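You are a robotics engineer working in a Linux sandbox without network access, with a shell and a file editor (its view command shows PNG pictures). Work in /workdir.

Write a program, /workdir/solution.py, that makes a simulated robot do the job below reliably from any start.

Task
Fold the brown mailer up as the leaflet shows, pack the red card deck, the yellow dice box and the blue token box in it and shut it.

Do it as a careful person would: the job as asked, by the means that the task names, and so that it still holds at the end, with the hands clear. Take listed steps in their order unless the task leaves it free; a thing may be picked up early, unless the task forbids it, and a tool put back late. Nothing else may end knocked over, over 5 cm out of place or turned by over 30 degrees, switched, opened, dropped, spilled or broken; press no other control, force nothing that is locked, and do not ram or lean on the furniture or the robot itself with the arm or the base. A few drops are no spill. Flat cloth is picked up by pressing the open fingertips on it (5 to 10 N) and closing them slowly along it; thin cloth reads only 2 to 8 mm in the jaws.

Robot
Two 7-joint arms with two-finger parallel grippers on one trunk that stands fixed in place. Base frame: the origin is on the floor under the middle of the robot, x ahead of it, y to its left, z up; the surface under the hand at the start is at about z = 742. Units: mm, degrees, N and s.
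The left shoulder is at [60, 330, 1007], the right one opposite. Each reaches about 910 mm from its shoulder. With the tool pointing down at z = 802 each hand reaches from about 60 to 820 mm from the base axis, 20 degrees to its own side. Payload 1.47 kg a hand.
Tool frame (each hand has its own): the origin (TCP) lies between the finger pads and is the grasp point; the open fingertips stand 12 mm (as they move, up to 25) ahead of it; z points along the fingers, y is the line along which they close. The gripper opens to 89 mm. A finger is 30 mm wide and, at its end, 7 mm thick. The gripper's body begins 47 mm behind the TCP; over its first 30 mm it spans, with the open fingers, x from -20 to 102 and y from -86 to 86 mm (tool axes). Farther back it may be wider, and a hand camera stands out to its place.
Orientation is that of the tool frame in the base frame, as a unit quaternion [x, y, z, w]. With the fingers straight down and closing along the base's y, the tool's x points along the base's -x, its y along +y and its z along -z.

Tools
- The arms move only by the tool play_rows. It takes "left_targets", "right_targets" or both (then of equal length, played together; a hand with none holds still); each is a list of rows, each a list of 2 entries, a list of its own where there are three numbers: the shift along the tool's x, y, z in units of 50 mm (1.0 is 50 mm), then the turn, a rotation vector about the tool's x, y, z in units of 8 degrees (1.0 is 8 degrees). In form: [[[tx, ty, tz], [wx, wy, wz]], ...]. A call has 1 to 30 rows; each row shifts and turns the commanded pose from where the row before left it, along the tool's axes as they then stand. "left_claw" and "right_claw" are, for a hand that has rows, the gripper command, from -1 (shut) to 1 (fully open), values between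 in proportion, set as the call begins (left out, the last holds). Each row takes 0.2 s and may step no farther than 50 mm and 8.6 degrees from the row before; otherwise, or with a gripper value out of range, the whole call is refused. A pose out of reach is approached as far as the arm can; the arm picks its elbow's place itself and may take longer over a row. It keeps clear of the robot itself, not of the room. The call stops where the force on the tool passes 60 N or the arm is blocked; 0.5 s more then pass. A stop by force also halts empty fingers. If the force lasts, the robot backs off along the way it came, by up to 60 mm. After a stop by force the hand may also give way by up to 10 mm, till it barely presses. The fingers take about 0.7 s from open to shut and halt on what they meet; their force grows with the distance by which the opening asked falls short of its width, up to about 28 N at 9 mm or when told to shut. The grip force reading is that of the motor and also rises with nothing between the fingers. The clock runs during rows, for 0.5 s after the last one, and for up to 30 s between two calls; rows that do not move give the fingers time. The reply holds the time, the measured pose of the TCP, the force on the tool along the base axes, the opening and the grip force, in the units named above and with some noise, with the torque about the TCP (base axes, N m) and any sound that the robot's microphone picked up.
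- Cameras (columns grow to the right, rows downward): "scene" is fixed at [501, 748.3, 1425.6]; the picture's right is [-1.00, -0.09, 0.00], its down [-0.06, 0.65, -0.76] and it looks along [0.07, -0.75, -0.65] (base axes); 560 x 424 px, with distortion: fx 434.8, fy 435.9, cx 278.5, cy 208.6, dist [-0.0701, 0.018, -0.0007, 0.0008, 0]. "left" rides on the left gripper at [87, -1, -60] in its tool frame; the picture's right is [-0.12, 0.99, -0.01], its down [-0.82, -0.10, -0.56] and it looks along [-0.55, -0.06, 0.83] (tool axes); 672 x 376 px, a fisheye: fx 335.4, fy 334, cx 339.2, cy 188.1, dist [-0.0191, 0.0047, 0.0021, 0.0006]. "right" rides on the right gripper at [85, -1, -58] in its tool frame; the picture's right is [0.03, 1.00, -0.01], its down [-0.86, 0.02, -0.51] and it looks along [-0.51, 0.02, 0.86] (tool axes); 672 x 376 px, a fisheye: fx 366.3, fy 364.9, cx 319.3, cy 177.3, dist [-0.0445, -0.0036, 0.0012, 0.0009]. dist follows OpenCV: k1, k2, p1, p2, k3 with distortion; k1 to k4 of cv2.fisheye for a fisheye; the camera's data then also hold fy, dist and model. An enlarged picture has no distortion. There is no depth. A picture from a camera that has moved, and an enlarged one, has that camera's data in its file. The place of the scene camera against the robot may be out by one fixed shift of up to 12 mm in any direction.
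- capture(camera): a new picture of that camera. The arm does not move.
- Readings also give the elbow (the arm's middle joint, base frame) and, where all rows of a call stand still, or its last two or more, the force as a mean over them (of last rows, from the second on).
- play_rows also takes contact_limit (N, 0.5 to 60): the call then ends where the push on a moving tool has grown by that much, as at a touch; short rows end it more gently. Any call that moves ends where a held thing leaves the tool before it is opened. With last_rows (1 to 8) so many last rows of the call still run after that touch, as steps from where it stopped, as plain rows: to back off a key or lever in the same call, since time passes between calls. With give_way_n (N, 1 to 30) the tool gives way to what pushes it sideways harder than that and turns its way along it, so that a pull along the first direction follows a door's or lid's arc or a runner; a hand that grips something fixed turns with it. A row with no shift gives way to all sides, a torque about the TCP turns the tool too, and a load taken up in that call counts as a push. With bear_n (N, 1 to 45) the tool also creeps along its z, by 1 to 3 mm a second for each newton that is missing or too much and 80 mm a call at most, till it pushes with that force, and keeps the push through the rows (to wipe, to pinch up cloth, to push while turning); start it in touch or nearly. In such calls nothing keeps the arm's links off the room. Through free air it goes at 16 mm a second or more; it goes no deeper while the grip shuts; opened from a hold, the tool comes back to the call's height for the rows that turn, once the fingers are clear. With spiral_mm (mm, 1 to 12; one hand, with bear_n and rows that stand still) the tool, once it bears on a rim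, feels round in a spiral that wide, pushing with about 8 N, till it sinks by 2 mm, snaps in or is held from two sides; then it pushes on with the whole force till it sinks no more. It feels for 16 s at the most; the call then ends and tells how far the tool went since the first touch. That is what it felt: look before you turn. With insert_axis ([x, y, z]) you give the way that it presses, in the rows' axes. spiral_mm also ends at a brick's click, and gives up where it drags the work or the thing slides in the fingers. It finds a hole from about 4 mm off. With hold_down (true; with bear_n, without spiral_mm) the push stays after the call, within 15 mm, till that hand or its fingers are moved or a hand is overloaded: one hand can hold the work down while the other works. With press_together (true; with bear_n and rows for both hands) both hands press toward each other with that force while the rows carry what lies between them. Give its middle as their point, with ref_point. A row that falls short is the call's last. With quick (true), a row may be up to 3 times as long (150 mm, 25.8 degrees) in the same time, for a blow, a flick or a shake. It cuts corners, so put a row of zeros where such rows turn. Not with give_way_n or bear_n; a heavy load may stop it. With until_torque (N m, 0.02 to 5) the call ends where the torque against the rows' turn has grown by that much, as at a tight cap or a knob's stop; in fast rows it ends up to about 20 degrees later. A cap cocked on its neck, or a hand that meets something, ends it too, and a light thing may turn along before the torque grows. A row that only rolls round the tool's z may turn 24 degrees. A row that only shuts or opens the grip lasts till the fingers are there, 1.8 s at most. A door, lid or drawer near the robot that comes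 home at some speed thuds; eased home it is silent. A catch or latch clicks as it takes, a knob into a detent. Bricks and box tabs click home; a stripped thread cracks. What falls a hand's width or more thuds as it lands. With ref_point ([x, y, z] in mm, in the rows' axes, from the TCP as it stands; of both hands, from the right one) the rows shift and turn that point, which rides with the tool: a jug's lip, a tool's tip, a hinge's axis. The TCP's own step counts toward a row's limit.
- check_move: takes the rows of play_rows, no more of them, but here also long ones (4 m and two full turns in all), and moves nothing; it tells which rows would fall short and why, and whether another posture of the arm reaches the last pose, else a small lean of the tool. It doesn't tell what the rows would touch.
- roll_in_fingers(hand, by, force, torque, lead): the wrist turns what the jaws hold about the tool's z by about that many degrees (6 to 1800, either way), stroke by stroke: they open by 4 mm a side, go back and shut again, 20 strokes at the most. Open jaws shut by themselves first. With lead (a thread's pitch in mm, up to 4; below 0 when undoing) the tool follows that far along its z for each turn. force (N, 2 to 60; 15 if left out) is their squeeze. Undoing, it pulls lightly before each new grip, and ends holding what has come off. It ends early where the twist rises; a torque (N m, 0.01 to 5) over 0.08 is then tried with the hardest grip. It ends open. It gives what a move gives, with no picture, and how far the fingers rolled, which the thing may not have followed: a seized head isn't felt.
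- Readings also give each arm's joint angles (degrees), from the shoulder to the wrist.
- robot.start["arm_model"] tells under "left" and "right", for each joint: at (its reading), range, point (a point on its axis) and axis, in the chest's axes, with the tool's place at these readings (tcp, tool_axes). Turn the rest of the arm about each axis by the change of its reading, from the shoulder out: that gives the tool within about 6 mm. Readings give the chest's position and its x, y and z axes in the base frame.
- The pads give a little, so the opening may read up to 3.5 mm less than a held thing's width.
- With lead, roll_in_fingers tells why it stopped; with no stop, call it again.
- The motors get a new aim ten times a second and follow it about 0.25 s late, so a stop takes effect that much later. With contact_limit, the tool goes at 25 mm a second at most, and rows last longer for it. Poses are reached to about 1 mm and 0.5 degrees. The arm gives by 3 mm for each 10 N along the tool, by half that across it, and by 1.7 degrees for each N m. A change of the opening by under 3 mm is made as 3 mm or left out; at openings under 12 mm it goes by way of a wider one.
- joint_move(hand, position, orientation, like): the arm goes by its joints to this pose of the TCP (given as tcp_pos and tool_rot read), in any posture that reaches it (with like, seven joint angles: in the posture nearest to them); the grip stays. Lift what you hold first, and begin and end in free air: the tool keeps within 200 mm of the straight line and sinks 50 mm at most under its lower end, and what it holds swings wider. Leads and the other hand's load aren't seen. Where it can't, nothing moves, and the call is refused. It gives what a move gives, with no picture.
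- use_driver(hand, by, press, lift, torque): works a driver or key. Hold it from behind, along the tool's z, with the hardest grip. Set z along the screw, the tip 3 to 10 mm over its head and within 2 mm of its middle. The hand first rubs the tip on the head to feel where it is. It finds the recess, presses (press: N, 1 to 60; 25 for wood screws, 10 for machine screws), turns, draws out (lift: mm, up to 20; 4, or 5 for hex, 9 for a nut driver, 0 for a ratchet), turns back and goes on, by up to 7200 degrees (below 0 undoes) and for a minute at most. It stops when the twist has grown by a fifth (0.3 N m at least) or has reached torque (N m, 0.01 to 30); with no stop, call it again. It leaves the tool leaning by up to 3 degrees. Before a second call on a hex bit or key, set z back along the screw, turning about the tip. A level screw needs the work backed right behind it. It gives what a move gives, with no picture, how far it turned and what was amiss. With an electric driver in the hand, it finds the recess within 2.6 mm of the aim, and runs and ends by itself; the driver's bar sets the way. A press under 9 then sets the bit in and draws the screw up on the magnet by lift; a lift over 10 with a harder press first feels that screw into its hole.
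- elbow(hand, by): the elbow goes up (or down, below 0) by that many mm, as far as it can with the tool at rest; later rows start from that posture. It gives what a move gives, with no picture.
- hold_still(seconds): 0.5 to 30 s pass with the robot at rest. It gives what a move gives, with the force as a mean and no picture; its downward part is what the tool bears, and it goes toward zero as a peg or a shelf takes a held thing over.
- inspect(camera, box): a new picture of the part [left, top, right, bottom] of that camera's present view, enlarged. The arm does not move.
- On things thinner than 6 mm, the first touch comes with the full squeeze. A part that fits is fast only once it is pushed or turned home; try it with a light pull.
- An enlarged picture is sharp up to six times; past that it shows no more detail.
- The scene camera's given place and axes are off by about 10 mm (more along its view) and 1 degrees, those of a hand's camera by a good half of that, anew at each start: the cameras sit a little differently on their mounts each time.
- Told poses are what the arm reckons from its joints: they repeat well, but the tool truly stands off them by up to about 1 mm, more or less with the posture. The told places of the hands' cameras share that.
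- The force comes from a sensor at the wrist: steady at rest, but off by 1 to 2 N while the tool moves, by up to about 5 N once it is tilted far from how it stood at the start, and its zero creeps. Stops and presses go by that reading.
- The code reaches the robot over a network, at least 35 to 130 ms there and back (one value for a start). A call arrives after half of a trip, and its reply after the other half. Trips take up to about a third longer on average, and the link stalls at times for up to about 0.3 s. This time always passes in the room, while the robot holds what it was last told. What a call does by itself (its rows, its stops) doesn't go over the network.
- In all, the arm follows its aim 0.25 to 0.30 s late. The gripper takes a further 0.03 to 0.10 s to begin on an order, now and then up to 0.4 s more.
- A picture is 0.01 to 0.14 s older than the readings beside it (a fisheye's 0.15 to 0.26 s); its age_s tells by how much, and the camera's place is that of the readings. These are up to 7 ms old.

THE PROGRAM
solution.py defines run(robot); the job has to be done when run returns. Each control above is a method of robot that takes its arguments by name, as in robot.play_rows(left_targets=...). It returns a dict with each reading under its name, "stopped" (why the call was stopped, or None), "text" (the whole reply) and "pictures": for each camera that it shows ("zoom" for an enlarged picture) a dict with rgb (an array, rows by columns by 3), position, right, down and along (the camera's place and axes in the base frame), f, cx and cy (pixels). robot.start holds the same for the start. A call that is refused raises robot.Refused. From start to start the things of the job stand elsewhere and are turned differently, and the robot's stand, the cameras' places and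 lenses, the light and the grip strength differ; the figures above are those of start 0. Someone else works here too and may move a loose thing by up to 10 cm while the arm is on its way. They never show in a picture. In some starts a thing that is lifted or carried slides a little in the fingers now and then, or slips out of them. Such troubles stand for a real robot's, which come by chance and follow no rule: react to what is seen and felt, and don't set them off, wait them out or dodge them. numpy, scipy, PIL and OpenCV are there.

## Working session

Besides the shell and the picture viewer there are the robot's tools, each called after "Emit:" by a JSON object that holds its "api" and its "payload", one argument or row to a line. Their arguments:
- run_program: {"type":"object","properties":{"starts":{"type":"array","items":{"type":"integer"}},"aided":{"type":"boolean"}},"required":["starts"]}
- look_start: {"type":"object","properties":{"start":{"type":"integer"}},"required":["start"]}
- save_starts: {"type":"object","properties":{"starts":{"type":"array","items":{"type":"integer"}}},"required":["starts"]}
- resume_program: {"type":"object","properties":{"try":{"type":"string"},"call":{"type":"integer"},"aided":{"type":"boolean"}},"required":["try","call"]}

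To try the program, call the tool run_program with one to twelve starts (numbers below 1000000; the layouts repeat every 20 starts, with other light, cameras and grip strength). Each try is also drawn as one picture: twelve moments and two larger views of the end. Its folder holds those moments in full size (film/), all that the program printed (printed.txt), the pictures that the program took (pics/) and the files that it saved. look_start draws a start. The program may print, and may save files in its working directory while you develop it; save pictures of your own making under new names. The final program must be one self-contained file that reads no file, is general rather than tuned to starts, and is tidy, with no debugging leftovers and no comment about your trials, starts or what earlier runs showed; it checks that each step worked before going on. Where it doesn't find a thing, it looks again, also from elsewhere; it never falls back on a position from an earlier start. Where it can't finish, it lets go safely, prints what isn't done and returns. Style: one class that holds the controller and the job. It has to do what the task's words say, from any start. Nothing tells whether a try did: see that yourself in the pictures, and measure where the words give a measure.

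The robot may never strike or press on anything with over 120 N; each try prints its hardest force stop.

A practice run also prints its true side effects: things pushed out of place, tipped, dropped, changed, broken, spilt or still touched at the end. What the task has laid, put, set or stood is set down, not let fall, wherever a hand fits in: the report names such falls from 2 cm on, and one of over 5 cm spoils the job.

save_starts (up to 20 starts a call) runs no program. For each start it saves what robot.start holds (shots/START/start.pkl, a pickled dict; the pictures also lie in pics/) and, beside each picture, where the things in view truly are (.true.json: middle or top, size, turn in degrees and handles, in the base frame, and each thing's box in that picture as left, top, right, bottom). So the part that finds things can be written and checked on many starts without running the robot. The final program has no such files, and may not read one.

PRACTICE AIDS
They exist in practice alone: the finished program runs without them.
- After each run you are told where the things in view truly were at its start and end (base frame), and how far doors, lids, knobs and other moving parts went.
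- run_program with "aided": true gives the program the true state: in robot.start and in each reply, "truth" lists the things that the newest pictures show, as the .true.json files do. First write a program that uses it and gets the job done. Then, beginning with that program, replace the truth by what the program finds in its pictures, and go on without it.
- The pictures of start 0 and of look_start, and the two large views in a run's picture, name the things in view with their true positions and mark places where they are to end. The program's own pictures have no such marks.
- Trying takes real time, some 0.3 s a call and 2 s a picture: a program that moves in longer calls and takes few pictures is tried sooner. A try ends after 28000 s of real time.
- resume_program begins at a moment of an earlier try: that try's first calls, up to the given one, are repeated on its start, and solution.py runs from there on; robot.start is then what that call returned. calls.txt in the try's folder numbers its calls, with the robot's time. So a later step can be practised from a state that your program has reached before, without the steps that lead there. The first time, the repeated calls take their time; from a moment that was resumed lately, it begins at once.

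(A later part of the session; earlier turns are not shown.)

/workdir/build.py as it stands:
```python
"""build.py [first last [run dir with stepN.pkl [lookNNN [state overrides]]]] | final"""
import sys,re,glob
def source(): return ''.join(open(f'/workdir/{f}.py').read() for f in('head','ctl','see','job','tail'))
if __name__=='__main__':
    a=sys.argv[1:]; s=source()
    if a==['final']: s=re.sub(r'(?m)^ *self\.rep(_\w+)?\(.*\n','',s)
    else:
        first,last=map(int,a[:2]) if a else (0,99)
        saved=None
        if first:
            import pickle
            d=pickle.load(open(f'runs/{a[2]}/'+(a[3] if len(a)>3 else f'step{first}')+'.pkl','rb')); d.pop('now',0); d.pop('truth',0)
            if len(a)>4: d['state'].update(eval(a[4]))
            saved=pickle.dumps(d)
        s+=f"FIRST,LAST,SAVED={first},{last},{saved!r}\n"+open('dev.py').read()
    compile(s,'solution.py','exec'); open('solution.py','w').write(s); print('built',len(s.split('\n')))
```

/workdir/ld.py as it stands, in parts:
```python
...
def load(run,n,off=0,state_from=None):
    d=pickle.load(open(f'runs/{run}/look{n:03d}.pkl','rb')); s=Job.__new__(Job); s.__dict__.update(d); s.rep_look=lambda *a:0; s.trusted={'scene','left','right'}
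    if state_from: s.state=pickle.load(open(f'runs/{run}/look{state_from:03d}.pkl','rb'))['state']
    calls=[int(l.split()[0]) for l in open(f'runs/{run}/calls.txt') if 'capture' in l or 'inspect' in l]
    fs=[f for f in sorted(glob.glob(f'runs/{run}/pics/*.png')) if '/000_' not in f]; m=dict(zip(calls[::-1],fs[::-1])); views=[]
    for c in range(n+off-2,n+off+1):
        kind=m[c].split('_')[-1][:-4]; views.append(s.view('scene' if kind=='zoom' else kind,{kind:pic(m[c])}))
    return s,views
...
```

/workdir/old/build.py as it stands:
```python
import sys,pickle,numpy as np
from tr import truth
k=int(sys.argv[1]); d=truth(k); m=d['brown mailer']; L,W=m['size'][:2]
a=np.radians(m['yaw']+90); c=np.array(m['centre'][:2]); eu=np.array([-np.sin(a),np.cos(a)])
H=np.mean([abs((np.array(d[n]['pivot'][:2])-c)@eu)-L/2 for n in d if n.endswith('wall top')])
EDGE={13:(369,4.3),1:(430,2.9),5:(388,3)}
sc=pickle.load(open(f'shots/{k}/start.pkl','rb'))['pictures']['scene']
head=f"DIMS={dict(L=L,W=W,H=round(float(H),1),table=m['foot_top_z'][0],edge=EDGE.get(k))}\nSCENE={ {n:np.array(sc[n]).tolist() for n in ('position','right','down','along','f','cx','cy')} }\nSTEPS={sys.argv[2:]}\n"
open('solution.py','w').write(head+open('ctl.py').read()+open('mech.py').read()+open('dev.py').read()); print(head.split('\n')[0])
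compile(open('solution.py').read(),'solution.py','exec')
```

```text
truly, at the start (base frame, mm): brown mailer middle [520.0, -38.0, 733.0], turned -122.0 degrees; red card deck middle [682.0, 248.0, 739.0], turned -121.0 degrees; brown mailer inside top [524.0, -40.0, 734.0], turned -122.0 degrees; yellow dice box middle [418.0, -390.0, 739.0], turned -47.0 degrees; blue token box middle [605.0, -364.0, 739.0], turned 143.0 degrees; brown mailer right inner wall middle [404.0, -226.0, 733.0], turned to 0.0 degrees (shut 90.0, open 0.0); brown mailer right wall top middle [426.0, -191.0, 733.0], turned to 0.0 degrees (shut 90.0, open 0.0); brown mailer right outer wall middle [447.0, -156.0, 733.0], turned to -0.0 degrees (shut 90.0, open 0.0); brown mailer right back ear middle [539.0, -196.0, 733.0], turned to 0.0 degrees (shut 90.0, open 0.0); brown mailer front wall middle [435.0, 15.0, 733.0], turned to 0.0 degrees (shut 90.0, open 0.0); brown mailer right front ear middle [370.0, -92.0, 733.0], turned to -0.0 degrees (shut 90.0, open 0.0); brown mailer right lid wing middle [628.0, -243.0, 733.0], turned to 0.0 degrees (shut 90.0, open 0.0); brown mailer left front ear middle [502.0, 121.0, 733.0], turned to -0.0 degrees (shut 90.0, open 0.0); canister middle [397.0, -588.0, 814.0], turned -68.0 degrees; brown mailer back wall middle [606.0, -91.0, 733.0], turned to -0.0 degrees (shut 90.0, open 0.0); brown mailer left outer wall middle [593.0, 81.0, 733.0], turned to -0.0 degrees (shut 90.0, open 0.0)
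truly, at the end (base frame, mm): brown mailer right wall top middle [493.0, -141.0, 809.0], turned to 87.4 degrees (shut 90.0, open 0.0); brown mailer left wall top middle [483.0, 55.0, 809.0], turned to 87.5 degrees (shut 90.0, open 0.0); brown mailer right lid wing middle [493.0, -130.0, 780.0], turned to 94.0 degrees (shut 90.0, open 0.0); brown mailer left lid wing middle [485.0, 44.0, 780.0], turned to 95.0 degrees (shut 90.0, open 0.0); brown mailer right outer wall middle [493.0, -144.0, 771.0], turned to 89.7 degrees (shut 90.0, open 0.0); brown mailer left outer wall middle [483.0, 58.0, 771.0], turned to 89.7 degrees (shut 90.0, open 0.0); brown mailer right inner wall middle [492.0, -137.0, 772.0], turned to 92.1 degrees (shut 90.0, open 0.0); brown mailer left inner wall middle [484.0, 51.0, 772.0], turned to 91.9 degrees (shut 90.0, open 0.0); brown mailer lid middle [488.0, -43.0, 808.0], turned to 89.2 degrees (shut 90.0, open 0.0); brown mailer tuck flap middle [428.0, -46.0, 774.0], turned to 90.5 degrees (shut 90.0, open 0.0); brown mailer front wall middle [425.0, -46.0, 770.0], turned to 89.3 degrees (shut 90.0, open 0.0); brown mailer back wall middle [550.0, -40.0, 771.0], turned to 91.0 degrees (shut 90.0, open 0.0); canister middle [397.0, -588.0, 814.0], turned -68.0 degrees
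truly, parts that move: brown mailer right inner wall turns from 90 (shut) to 0 (open) degrees: 0 at the start, 0 to 109 on the way, 92.1 at the end; brown mailer right wall top turns from 90 (shut) to 0 (open) degrees: 0 at the start, -0.1 to 98.4 on the way, 87.4 at the end; brown mailer right outer wall turns from 90 (shut) to 0 (open) degrees: -0 at the start, -0 to 90.3 on the way, 89.7 at the end; brown mailer right back ear turns from 90 (shut) to 0 (open) degrees: 0 at the start, -73.4 to 148.9 on the way, 89.6 at the end; brown mailer front wall turns from 90 (shut) to 0 (open) degrees: 0 at the start, 0 to 162.1 on the way, 89.3 at the end; brown mailer right front ear turns from 90 (shut) to 0 (open) degrees: -0 at the start, -78.9 to 156.9 on the way, 90 at the end; brown mailer right lid wing turns from 90 (shut) to 0 (open) degrees: 0 at the start, -5.6 to 160.8 on the way, 94 at the end; brown mailer left front ear turns from 90 (shut) to 0 (open) degrees: -0 at the start, -78.8 to 156.1 on the way, 89.6 at the end
Done: the mailer is folded, packed and shut.

start 109: the program ran to its end; ended at 833 s after 566 calls; force stops 0; side effects: none; picture: runs/089_start109/film.png
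truly, at the start (base frame, mm): brown mailer middle [496.0, -46.0, 733.0], turned -61.0 degrees; red card deck middle [672.0, 263.0, 739.0], turned 72.0 degrees; brown mailer inside top [500.0, -44.0, 734.0], turned -61.0 degrees; yellow dice box middle [515.0, -329.0, 739.0], turned -148.0 degrees; blue token box middle [707.0, -283.0, 739.0], turned 68.0 degrees; brown mailer left outer wall middle [431.0, 71.0, 733.0], turned to -0.0 degrees (shut 90.0, open 0.0); brown mailer left wall top middle [411.0, 107.0, 733.0], turned to 0.0 degrees (shut 90.0, open 0.0); brown mailer left back ear middle [519.0, 102.0, 733.0], turned to 0.0 degrees (shut 90.0, open 0.0); brown mailer left inner wall middle [391.0, 141.0, 733.0], turned to 0.0 degrees (shut 90.0, open 0.0); brown mailer left front ear middle [358.0, 12.0, 733.0], turned to -0.0 degrees (shut 90.0, open 0.0); brown mailer back wall middle [578.0, 0.0, 733.0], turned to -0.0 degrees (shut 90.0, open 0.0); brown mailer left lid wing middle [602.0, 143.0, 733.0], turned to 0.0 degrees (shut 90.0, open 0.0); brown mailer front wall middle [415.0, -92.0, 733.0], turned to -0.0 degrees (shut 90.0, open 0.0); brown mailer lid middle [658.0, 44.0, 733.0], turned to -0.0 degrees (shut 90.0, open 0.0); brown mailer right front ear middle [474.0, -195.0, 733.0], turned to -0.0 degrees (shut 90.0, open 0.0); brown mailer right inner wall middle [601.0, -234.0, 733.0], turned to 0.0 degrees (shut 90.0, open 0.0)
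truly, at the end (base frame, mm): brown mailer right wall top middle [486.0, -147.0, 808.0], turned to 86.3 degrees (shut 90.0, open 0.0); brown mailer left wall top middle [478.0, 41.0, 808.0], turned to 85.0 degrees (shut 90.0, open 0.0); brown mailer right lid wing middle [486.0, -136.0, 779.0], turned to 95.6 degrees (shut 90.0, open 0.0); brown mailer left lid wing middle [479.0, 30.0, 780.0], turned to 95.7 degrees (shut 90.0, open 0.0); brown mailer right outer wall middle [486.0, -150.0, 770.0], turned to 89.6 degrees (shut 90.0, open 0.0); brown mailer right inner wall middle [485.0, -143.0, 771.0], turned to 93.1 degrees (shut 90.0, open 0.0); brown mailer left outer wall middle [478.0, 44.0, 770.0], turned to 89.7 degrees (shut 90.0, open 0.0); brown mailer left inner wall middle [479.0, 37.0, 771.0], turned to 94.4 degrees (shut 90.0, open 0.0); brown mailer lid middle [482.0, -53.0, 807.0], turned to 89.0 degrees (shut 90.0, open 0.0); brown mailer tuck flap middle [428.0, -55.0, 773.0], turned to 90.6 degrees (shut 90.0, open 0.0); brown mailer front wall middle [425.0, -55.0, 770.0], turned to 89.3 degrees (shut 90.0, open 0.0); brown mailer back wall middle [538.0, -51.0, 770.0], turned to 91.0 degrees (shut 90.0, open 0.0)
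truly, parts that move: brown mailer left outer wall turns from 90 (shut) to 0 (open) degrees: -0 at the start, -0.5 to 90.3 on the way, 89.7 at the end; brown mailer left wall top turns from 90 (shut) to 0 (open) degrees: 0 at the start, 0 to 99 on the way, 85 at the end; brown mailer left back ear turns from 90 (shut) to 0 (open) degrees: 0 at the start, -38.1 to 145.1 on the way, 89.5 at the end; brown mailer left inner wall turns from 90 (shut) to 0 (open) degrees: 0 at the start, 0 to 109.1 on the way, 94.4 at the end; brown mailer left front ear turns from 90 (shut) to 0 (open) degrees: -0 at the start, -78.9 to 155.5 on the way, 89.5 at the end; brown mailer back wall turns from 90 (shut) to 0 (open) degrees: -0 at the start, -0 to 151.8 on the way, 91 at the end; brown mailer left lid wing turns from 90 (shut) to 0 (open) degrees: 0 at the start, -5.4 to 164.2 on the way, 95.7 at the end; brown mailer front wall turns from 90 (shut) to 0 (open) degrees: -0 at the start, -0 to 161.9 on the way, 89.3 at the end
Done: the mailer is folded, packed and shut.

start 110: the program ran to its end; ended at 725 s after 490 calls; force stops 0; side effects: none; picture: runs/089_start110/film.png
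truly, at the start (base frame, mm): brown mailer middle [478.0, -56.0, 750.0], turned -97.0 degrees; red card deck middle [624.0, 282.0, 756.0], turned 87.0 degrees; brown mailer inside top [482.0, -56.0, 752.0], turned -97.0 degrees; yellow dice box middle [506.0, -480.0, 756.0], turned -95.0 degrees; blue token box middle [626.0, -348.0, 757.0], turned -141.0 degrees; brown mailer left front ear middle [407.0, 79.0, 750.0], turned to -0.0 degrees (shut 90.0, open 0.0); brown mailer right inner wall middle [454.0, -266.0, 750.0], turned to 0.0 degrees (shut 90.0, open 0.0); brown mailer right wall top middle [458.0, -230.0, 750.0], turned to 0.0 degrees (shut 90.0, open 0.0); brown mailer left outer wall middle [494.0, 82.0, 750.0], turned to -0.0 degrees (shut 90.0, open 0.0); brown mailer right front ear middle [378.0, -170.0, 750.0], turned to -0.0 degrees (shut 90.0, open 0.0); brown mailer left wall top middle [499.0, 119.0, 750.0], turned to 0.0 degrees (shut 90.0, open 0.0); brown mailer front wall middle [391.0, -46.0, 750.0], turned to -0.0 degrees (shut 90.0, open 0.0); brown mailer right outer wall middle [463.0, -193.0, 750.0], turned to -0.0 degrees (shut 90.0, open 0.0); brown mailer left inner wall middle [503.0, 155.0, 750.0], turned to 0.0 degrees (shut 90.0, open 0.0); brown mailer left back ear middle [579.0, 59.0, 750.0], turned to 0.0 degrees (shut 90.0, open 0.0); brown mailer right back ear middle [550.0, -190.0, 750.0], turned to 0.0 degrees (shut 90.0, open 0.0)
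truly, at the end (base frame, mm): brown mailer right wall top middle [485.0, -162.0, 818.0], turned to 80.7 degrees (shut 90.0, open 0.0); brown mailer left wall top middle [481.0, 41.0, 818.0], turned to 85.2 degrees (shut 90.0, open 0.0); brown mailer right lid wing middle [485.0, -152.0, 793.0], turned to 94.7 degrees (shut 90.0, open 0.0); brown mailer left lid wing middle [481.0, 30.0, 793.0], turned to 94.9 degrees (shut 90.0, open 0.0); brown mailer right outer wall middle [485.0, -165.0, 784.0], turned to 89.7 degrees (shut 90.0, open 0.0); brown mailer right inner wall middle [485.0, -158.0, 786.0], turned to 98.6 degrees (shut 90.0, open 0.0); brown mailer left outer wall middle [480.0, 44.0, 784.0], turned to 89.6 degrees (shut 90.0, open 0.0); brown mailer left inner wall middle [481.0, 37.0, 785.0], turned to 94.2 degrees (shut 90.0, open 0.0); brown mailer lid middle [483.0, -61.0, 818.0], turned to 88.9 degrees (shut 90.0, open 0.0); brown mailer tuck flap middle [431.0, -62.0, 787.0], turned to 90.8 degrees (shut 90.0, open 0.0); brown mailer front wall middle [428.0, -62.0, 784.0], turned to 89.2 degrees (shut 90.0, open 0.0); brown mailer back wall middle [536.0, -60.0, 784.0], turned to 91.1 degrees (shut 90.0, open 0.0)
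truly, parts that move: brown mailer left front ear turns from 90 (shut) to 0 (open) degrees: -0 at the start, -78.9 to 154.2 on the way, 89.5 at the end; brown mailer right inner wall turns from 90 (shut) to 0 (open) degrees: 0 at the start, 0 to 109.6 on the way, 98.6 at the end; brown mailer right wall top turns from 90 (shut) to 0 (open) degrees: 0 at the start, -0.1 to 98 on the way, 80.7 at the end; brown mailer left outer wall turns from 90 (shut) to 0 (open) degrees: -0 at the start, -0 to 90.4 on the way, 89.6 at the end; brown mailer right front ear turns from 90 (shut) to 0 (open) degrees: -0 at the start, -78.9 to 154.9 on the way, 90 at the end; brown mailer left wall top turns from 90 (shut) to 0 (open) degrees: 0 at the start, 0 to 98.3 on the way, 85.2 at the end; brown mailer front wall turns from 90 (shut) to 0 (open) degrees: -0 at the start, -0 to 161.7 on the way, 89.2 at the end; brown mailer right outer wall turns from 90 (shut) to 0 (open) degrees: -0 at the start, -0 to 90.4 on the way, 89.7 at the end
Done: the mailer is folded, packed and shut.

start 111: the program ran to its end; ended at 811 s after 571 calls; force stops 1, the hardest at 60 N; side effects: none; picture: runs/089_start111/film.png
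truly, at the start (base frame, mm): brown mailer middle [588.0, -18.0, 738.0], turned -118.0 degrees; red card deck middle [704.0, 298.0, 744.0], turned 112.0 degrees; brown mailer inside top [591.0, -20.0, 739.0], turned -118.0 degrees; yellow dice box middle [849.0, -301.0, 744.0], turned 179.0 degrees; blue token box middle [671.0, -403.0, 745.0], turned 51.0 degrees; brown mailer front wall middle [509.0, 24.0, 738.0], turned to 0.0 degrees (shut 90.0, open 0.0); brown mailer left front ear middle [565.0, 125.0, 738.0], turned to -0.0 degrees (shut 90.0, open 0.0); brown mailer right inner wall middle [490.0, -201.0, 738.0], turned to 0.0 degrees (shut 90.0, open 0.0); brown mailer right front ear middle [456.0, -78.0, 738.0], turned to -0.0 degrees (shut 90.0, open 0.0); brown mailer right wall top middle [508.0, -167.0, 738.0], turned to 0.0 degrees (shut 90.0, open 0.0); brown mailer right outer wall middle [527.0, -133.0, 738.0], turned to -0.0 degrees (shut 90.0, open 0.0); brown mailer left outer wall middle [649.0, 97.0, 738.0], turned to -0.0 degrees (shut 90.0, open 0.0); brown mailer left wall top middle [668.0, 131.0, 738.0], turned to 0.0 degrees (shut 90.0, open 0.0); brown mailer right back ear middle [612.0, -161.0, 738.0], turned to 0.0 degrees (shut 90.0, open 0.0); brown mailer left inner wall middle [686.0, 165.0, 738.0], turned to 0.0 degrees (shut 90.0, open 0.0); brown mailer back wall middle [667.0, -61.0, 738.0], turned to -0.0 degrees (shut 90.0, open 0.0)
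truly, at the end (base frame, mm): brown mailer right wall top middle [532.0, -114.0, 809.0], turned to 86.5 degrees (shut 90.0, open 0.0); brown mailer left wall top middle [528.0, 68.0, 809.0], turned to 85.6 degrees (shut 90.0, open 0.0); brown mailer right lid wing middle [532.0, -104.0, 783.0], turned to 94.3 degrees (shut 90.0, open 0.0); brown mailer left lid wing middle [529.0, 58.0, 783.0], turned to 93.8 degrees (shut 90.0, open 0.0); brown mailer right outer wall middle [532.0, -118.0, 774.0], turned to 89.6 degrees (shut 90.0, open 0.0); brown mailer right inner wall middle [532.0, -111.0, 774.0], turned to 92.9 degrees (shut 90.0, open 0.0); brown mailer left outer wall middle [528.0, 71.0, 774.0], turned to 89.6 degrees (shut 90.0, open 0.0); brown mailer left inner wall middle [528.0, 64.0, 775.0], turned to 93.8 degrees (shut 90.0, open 0.0); brown mailer lid middle [530.0, -23.0, 809.0], turned to 89.1 degrees (shut 90.0, open 0.0); brown mailer tuck flap middle [479.0, -24.0, 777.0], turned to 90.6 degrees (shut 90.0, open 0.0); brown mailer front wall middle [476.0, -24.0, 773.0], turned to 89.3 degrees (shut 90.0, open 0.0); brown mailer back wall middle [583.0, -22.0, 774.0], turned to 91.1 degrees (shut 90.0, open 0.0); paperback middle [565.0, -568.0, 825.0], turned -95.0 degrees
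truly, parts that move: brown mailer front wall turns from 90 (shut) to 0 (open) degrees: 0 at the start, 0 to 158.8 on the way, 89.3 at the end; brown mailer left front ear turns from 90 (shut) to 0 (open) degrees: -0 at the start, -67.7 to 152.6 on the way, 89.5 at the end; brown mailer right inner wall turns from 90 (shut) to 0 (open) degrees: 0 at the start, 0 to 106 on the way, 92.9 at the end; brown mailer right front ear turns from 90 (shut) to 0 (open) degrees: -0 at the start, -67.7 to 157.6 on the way, 89.5 at the end; brown mailer right wall top turns from 90 (shut) to 0 (open) degrees: 0 at the start, -0.2 to 98.6 on the way, 86.5 at the end; brown mailer right outer wall turns from 90 (shut) to 0 (open) degrees: -0 at the start, -0 to 90.4 on the way, 89.6 at the end; brown mailer left outer wall turns from 90 (shut) to 0 (open) degrees: -0 at the start, -0.5 to 90.4 on the way, 89.6 at the end; brown mailer left wall top turns from 90 (shut) to 0 (open) degrees: 0 at the start, 0 to 98.3 on the way, 85.6 at the end
Done: the mailer is folded, packed and shut.
```

```bash
cd /workdir && cp solution.py sol_089_final.py && ls runs/089_start103 && head -5 runs/089_start103/calls.txt | cut -c1-300 && ls runs/089_start103/pics | tail -30 | tr '\n' ' ' && grep -n -i "force\|stop" runs/089_start1*/calls.txt | cut -c1-260 | head -20
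```

```text
calls.txt
film
film.png
pics
printed.txt
solution.py
1 1.8 s play_rows
2 6.1 s joint_move
3 8.5 s joint_move
4 9.5 s hold_still
5 9.6 s capture
554_left.json 554_left.png 555_right.json 555_right.png 556_zoom.json 556_zoom.png 561_left.json 561_left.png 562_right.json 562_right.png 563_zoom.json 563_zoom.png 568_left.json 568_left.png 569_right.json 569_right.png 570_zoom.json 570_zoom.png 582_left.json 582_left.png 583_right.json 583_right.png 584_zoom.json 584_zoom.png 601_left.json 601_left.png 602_right.json 602_right.png 603_zoom.json 603_zoom.png 
```

View /workdir/runs/089_start103/film.png

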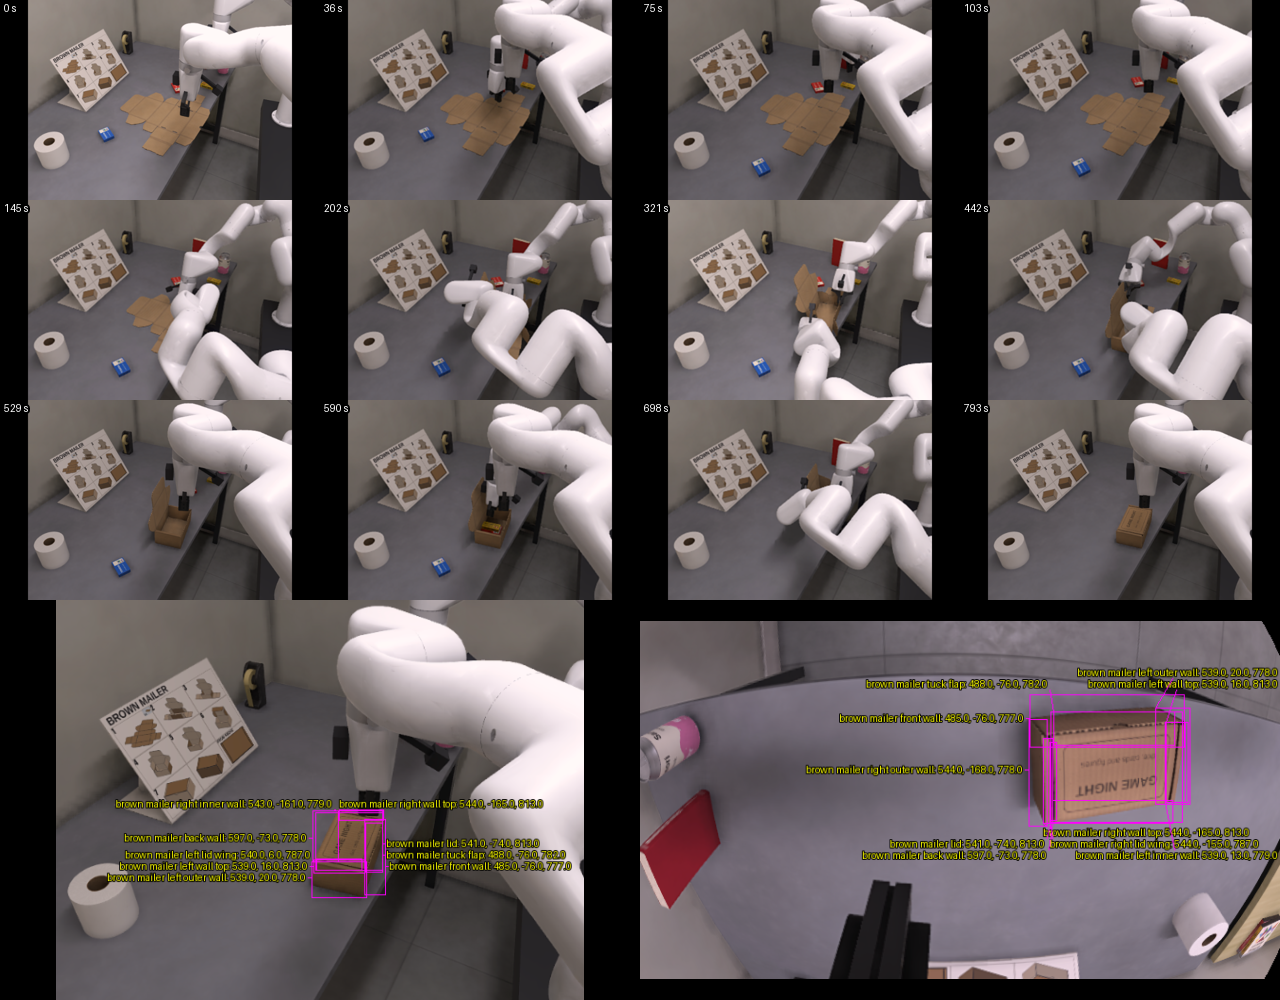

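```bash
cd /workdir && cat runs/089_start103/pics/554_left.json | head -c 600; echo; cat > inside.py <<'E'
"""inside.py RUN: montage of the hand pictures over the stack and of the end, for each start"""
import sys,glob,json,re,numpy as np,cv2
rows=[]
for d in sorted(glob.glob(f'runs/{sys.argv[1]}_start*')):
    fs=sorted(glob.glob(d+'/pics/*.json')); J=[json.load(open(f)) for f in fs]
    num=[int(re.findall(r'/(\d+)_\w+\.json',f)[0]) for f in fs]
    lone=[i for i,f in enumerate(fs) if 'zoom' not in f and 'scene' not in f and num[i]+1 not in num and num[i]-1 not in num and num[i]>300]
    # the stack check is the lone picture that follows the in-hand picture (which follows a zoom directly)
    pick=[i for i in lone if i>=2 and 'zoom' in fs[i-2] and 'scene' not in fs[i-1] and num[i-1]==num[i-2]+1 and fs[i-1][-9:]==fs[i][-9:]]
    ims=[cv2.resize(cv2.imread(fs[i][:-4]+'png')[:,130:540],(160,147)) for i in pick[-3:]]
    while len(ims)<3: ims.insert(0,np.zeros((147,160,3),np.uint8))
    z=cv2.imread(fs[-1][:-4]+'png'); h,w=z.shape[:2]
    ims.append(cv2.resize(z[int(h*.3):int(h*.8),int(w*.3):int(w*.84)],(160,147)))
    r=np.hstack(ims); cv2.putText(r,f"{d.split('start')[1]} n{len(pick)}",(2,14),0,0.5,(0,255,0),1); rows.append(r)
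if len(rows)%2: rows.append(rows[0]*0)
cv2.imwrite('m.png',np.vstack([np.hstack(rows[i:i+2]) for i in range(0,len(rows),2)]))
E
python3 inside.py 089
```

```text
{"position": [365.8, 111.0, 1145.3], "right": [-0.2092, 0.9775, 0.0257], "down": [0.8747, 0.1754, 0.4518], "along": [0.4372, 0.117, -0.8917], "f": 356.7, "cx": 349.8, "cy": 189.9, "fy": 355.3, "dist": [-0.0308, 0.013, -0.0002, -0.0003], "model": "fisheye", "age_s": 0.219}
```

View /workdir/m.png

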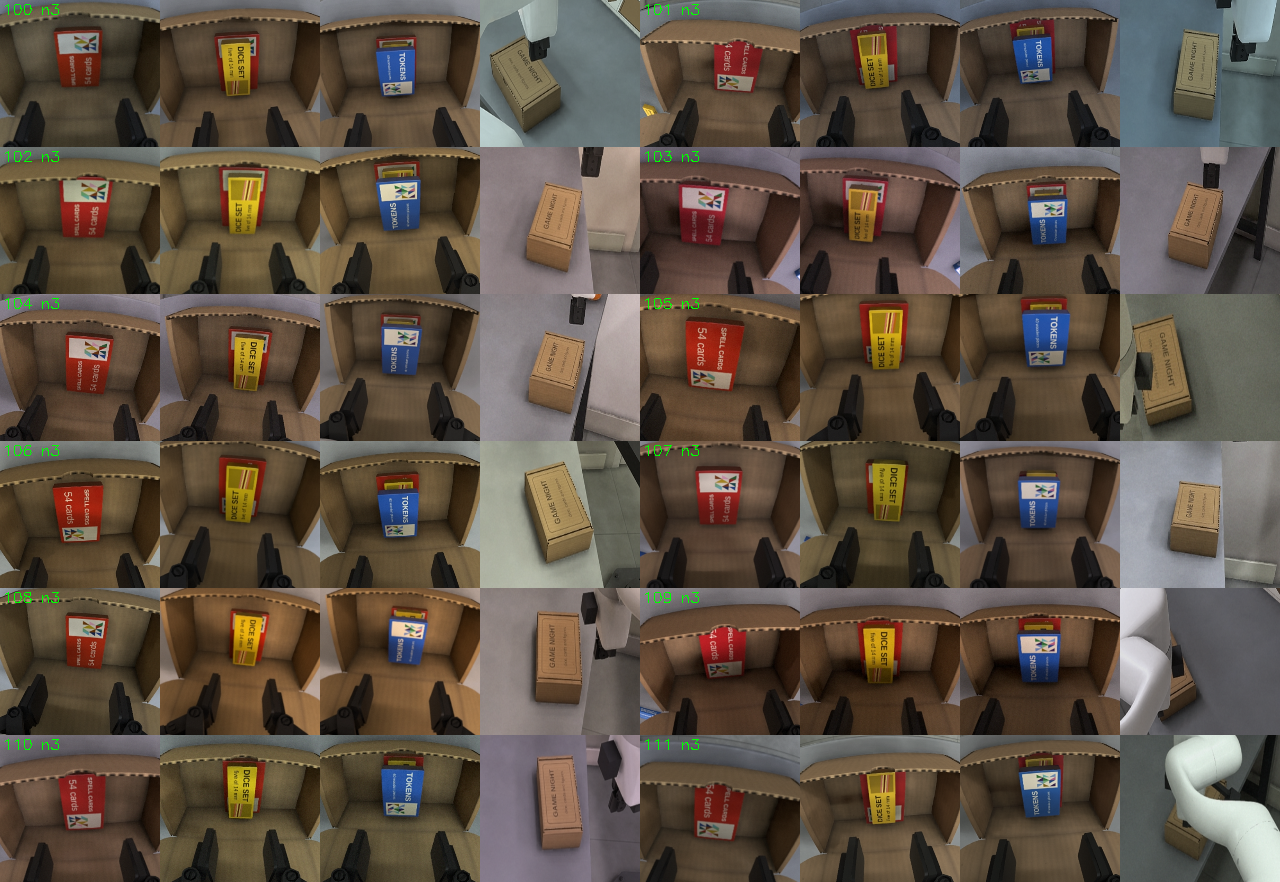

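```bash
cd /workdir
grep -h -B2 -A2 "passed its limit" runs/08[78]_*/log.txt runs/06[46]_*/log.txt | cut -c1-190 | head -70; python3 build.py 0 2
```

```text
[63 93s] 80 l:[-74.6  29.9  56.3] f[-2.3  0.1 -3.1] o0 r:[ 40.8 -43.6   2.5] f[-1.8 -0.6 28.5] o0 FW=76 M=[5.6 1.6 1.3] -2 t0
[64 96s] 150 l:[-9.7 29.2 40.2] f[-5.3  2.2  6. ] o0 r:[ 40.8 -43.5   2.5] f[-1.  -0.5 27.7] o0 FW=140 LFE=-10 RFE=-10 M=[5.6 1.6 1.3] -2 t0
   # 66 ['stopped (right hand): the force on the tool passed its limit at 60 N (the readings are from after th']
[67 103s] far l:[ 4.8 27.3 26.5] f[-1.5  2.5  5.6] o0 r:[ 43.1 -45.4   3.3] f[-0.3 -1.   3.1] o0 FW=158 LFE=-67 RFE=-67 M=[10.5  0.3  1.3] -3 t0
[75 116s] LOOK 0.99 [517.2 -83.9  -0.6] err[0.2 1.1 0.4] FW=93 LFE=-38 RFE=-37
--
[78 121s] 80 l:[-73.4  29.5  54.1] f[-3.6 -1.2 -2.5] o0 r:[ 38.7 -43.9   2.1] f[-3.5 -3.4 26.7] o0 FW=78 M=[4.5 1.9 1.5] -2 t0
[79 124s] 150 l:[-11.8  29.   38.1] f[-9.1  2.9  7.1] o0 r:[ 38.8 -43.8   2.1] f[-3.4 -4.  28.1] o0 FW=141 LFE=-11 RFE=-11 M=[4.5 1.9 1.5] -2 t0
   # 81 ['stopped (right hand): the force on the tool passed its limit at 60 N (the readings are from after th']
[82 131s] far l:[-0.6 28.2 26.1] f[-4.1  1.9  5.1] o0 r:[ 40.2 -44.2   3.3] f[-0.2 -1.6  2.8] o0 FW=158 LFE=-68 RFE=-68 M=[6.5 2.  1.5] -3 t0
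[90 145s] LOOK 0.99 [542.2 -17.1  -3.7] err[ 1.2 -0.1  0.3] FW=94(91) LFE=-37 RFE=-38
--
[106 155s] 80 l:[-78.4  29.2  47. ] f[-2.4 -1.1 -1.3] o0 r:[ 26.4 -44.6   2.3] f[-0.9 -0.7 26.7] o0 FW=76 M=[5.3 1.4 1.4] -1 t0
[107 158s] 150 l:[-22.2  29.1  34.5] f[-6.4  2.3  7.8] o0 r:[ 26.5 -44.6   2.3] f[-0.5 -0.5 26.3] o0 FW=140 LFE=-10 RFE=-10 M=[5.3 1.4 1.4] -1 t0
   # 108 ['stopped in row 3 (right hand): the force on the tool passed its limit at 60 N (the readings are from']
[109 164s] far l:[-20.5  28.6  35.9] f[-0.9  1.4  5.5] o0 r:[ 27.5 -44.8   3.1] f[-1.  -1.3  3.9] o0 FW=138 LFE=-8 RFE=-8 M=[8.4 1.  1.4] -2 t0
[117 177s] LOOK 0.83 [ 428.5 -134.1  -12.2] err[-0.5 -0.1 -0.2] FW=141(79) LFE=-0(-3) RFE=-27(-3)
--
[91 124s] 80 l:[-81.8  29.7  55.3] f[-2.9 -1.3 -1.6] o0 r:[ 32.2 -43.6   2.6] f[-0.3 -0.4 27.2] o0 FW=77 M=[5.2 1.9 1.5] -1 t0
[92 127s] 150 l:[-18.2  29.   39.5] f[-6.6  1.4  7. ] o0 r:[ 32.7 -43.7   2.7] f[ 0.5 -0.1 26.3] o0 FW=140 LFE=-10 RFE=-10 M=[6.1 2.1 1.5] -2 t0
   # 93 ['stopped in row 6 (right hand): the force on the tool passed its limit at 60 N (the readings are from']
[96 137s] far l:[ 5.2 26.3 22.3] f[-10.4   8.9  27.4] o0 r:[ 39.4 -45.3   2.8] f[-0.2 -4.9 22.1] o0 FW=162 LFE=-79 RFE=-79 M=[20.7  1.1  1.5] -4 t0
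[104 150s] LOOK 0.99 [ 488.1 -172.1  -15.7] err[ 0.1 -0.1  0.3] FW=95 LFE=-44 RFE=-43
--
[73 112s] 80 l:[-77.1  29.4  57.6] f[-2.7 -0.7 -1.6] o0 r:[ 38.  -44.5   1.9] f[-0.9 -0.4 26. ] o0 FW=76 M=[4.4 1.2 1.3] -1 t0
[74 115s] 150 l:[-11.3  28.1  40.3] f[-5.4  2.2  8.4] o0 r:[ 38.  -44.5   1.9] f[-2.4 -1.6 28.5] o0 FW=141 LFE=-10 RFE=-10 M=[4.4 1.2 1.3] -1 t0
   # 76 ['stopped (right hand): the force on the tool passed its limit at 62 N (the readings are from after th']
[77 122s] far l:[ 1.6 27.3 26.5] f[-0.5  1.2  7.4] o0 r:[ 39.6 -45.1   2.8] f[-0.1 -1.7  3.7] o0 FW=157 LFE=-66 RFE=-66 M=[10.3  0.5  1.3] -3 t0
[85 136s] LOOK 0.98 [462.7 -41.5   4. ] err[-0.3  0.5 -0. ] LFE=-35 RFE=-37
--
[73 108s] 80 r:[-75.9 -29.9  52.2] f[-2.1  1.6 -2.7] o0 l:[36.4 43.5  2.4] f[ 0.1 -0.6 26.4] o0 FW=75 M=[ 5.6 -1.6  1.3] 2 t0
[74 110s] 150 r:[-13.8 -28.8  38.1] f[-5.3 -1.9  6.3] o0 l:[36.8 43.7  2.5] f[ 0.1 -0.7 27.7] o0 FW=140 LFE=-9 RFE=-9 M=[ 5.6 -1.6  1.3] 2 t0
   # 76 ['stopped (left hand): the force on the tool passed its limit at 60 N (the readings are from after the']
[77 118s] far r:[  1.7 -26.2  25.5] f[-1.  -1.7  6.1] o0 l:[39.7 46.4  3.2] f[-0.8  0.6  3.5] o0 FW=157 LFE=-68 RFE=-68 M=[12.5  0.5  1.3] 3 t0
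[85 130s] LOOK 1.00 [538.  105.1   2.4] err[-0.   0.1  0.4] FW=95(91) LFE=-38 RFE=-39
--
[63 92s] 80 l:[-73.9  29.4  56.3] f[-2.7  0.9 -1.9] o0 r:[ 39.6 -43.9   2.4] f[-0.9 -0.5 27.3] o0 FW=78 M=[4.2 1.2 1.3] -1 t0
[64 95s] 150 l:[-9.8 29.2 39.8] f[-6.1  2.7  6.1] o0 r:[ 39.7 -43.9   2.4] f[-0.2 -0.3 26.8] o0 FW=141 LFE=-11 RFE=-11 M=[5.2 1.1 1.3] -1 t0
   # 66 ['stopped (right hand): the force on the tool passed its limit at 60 N (the readings are from after th']
[67 103s] far l:[ 7.  27.8 26.6] f[-1.4  2.8  5.8] o0 r:[ 42.6 -46.4   3.3] f[ 0.6 -0.9  2.6] o0 FW=158 LFE=-68 RFE=-68 M=[12.2 -0.2  1.3] -3 t0
[75 115s] LOOK 0.99 [519.7 -84.3  -0.3] err[-0.3  0.7 -0.3] FW=93 LFE=-39 RFE=-39
built 1675
```

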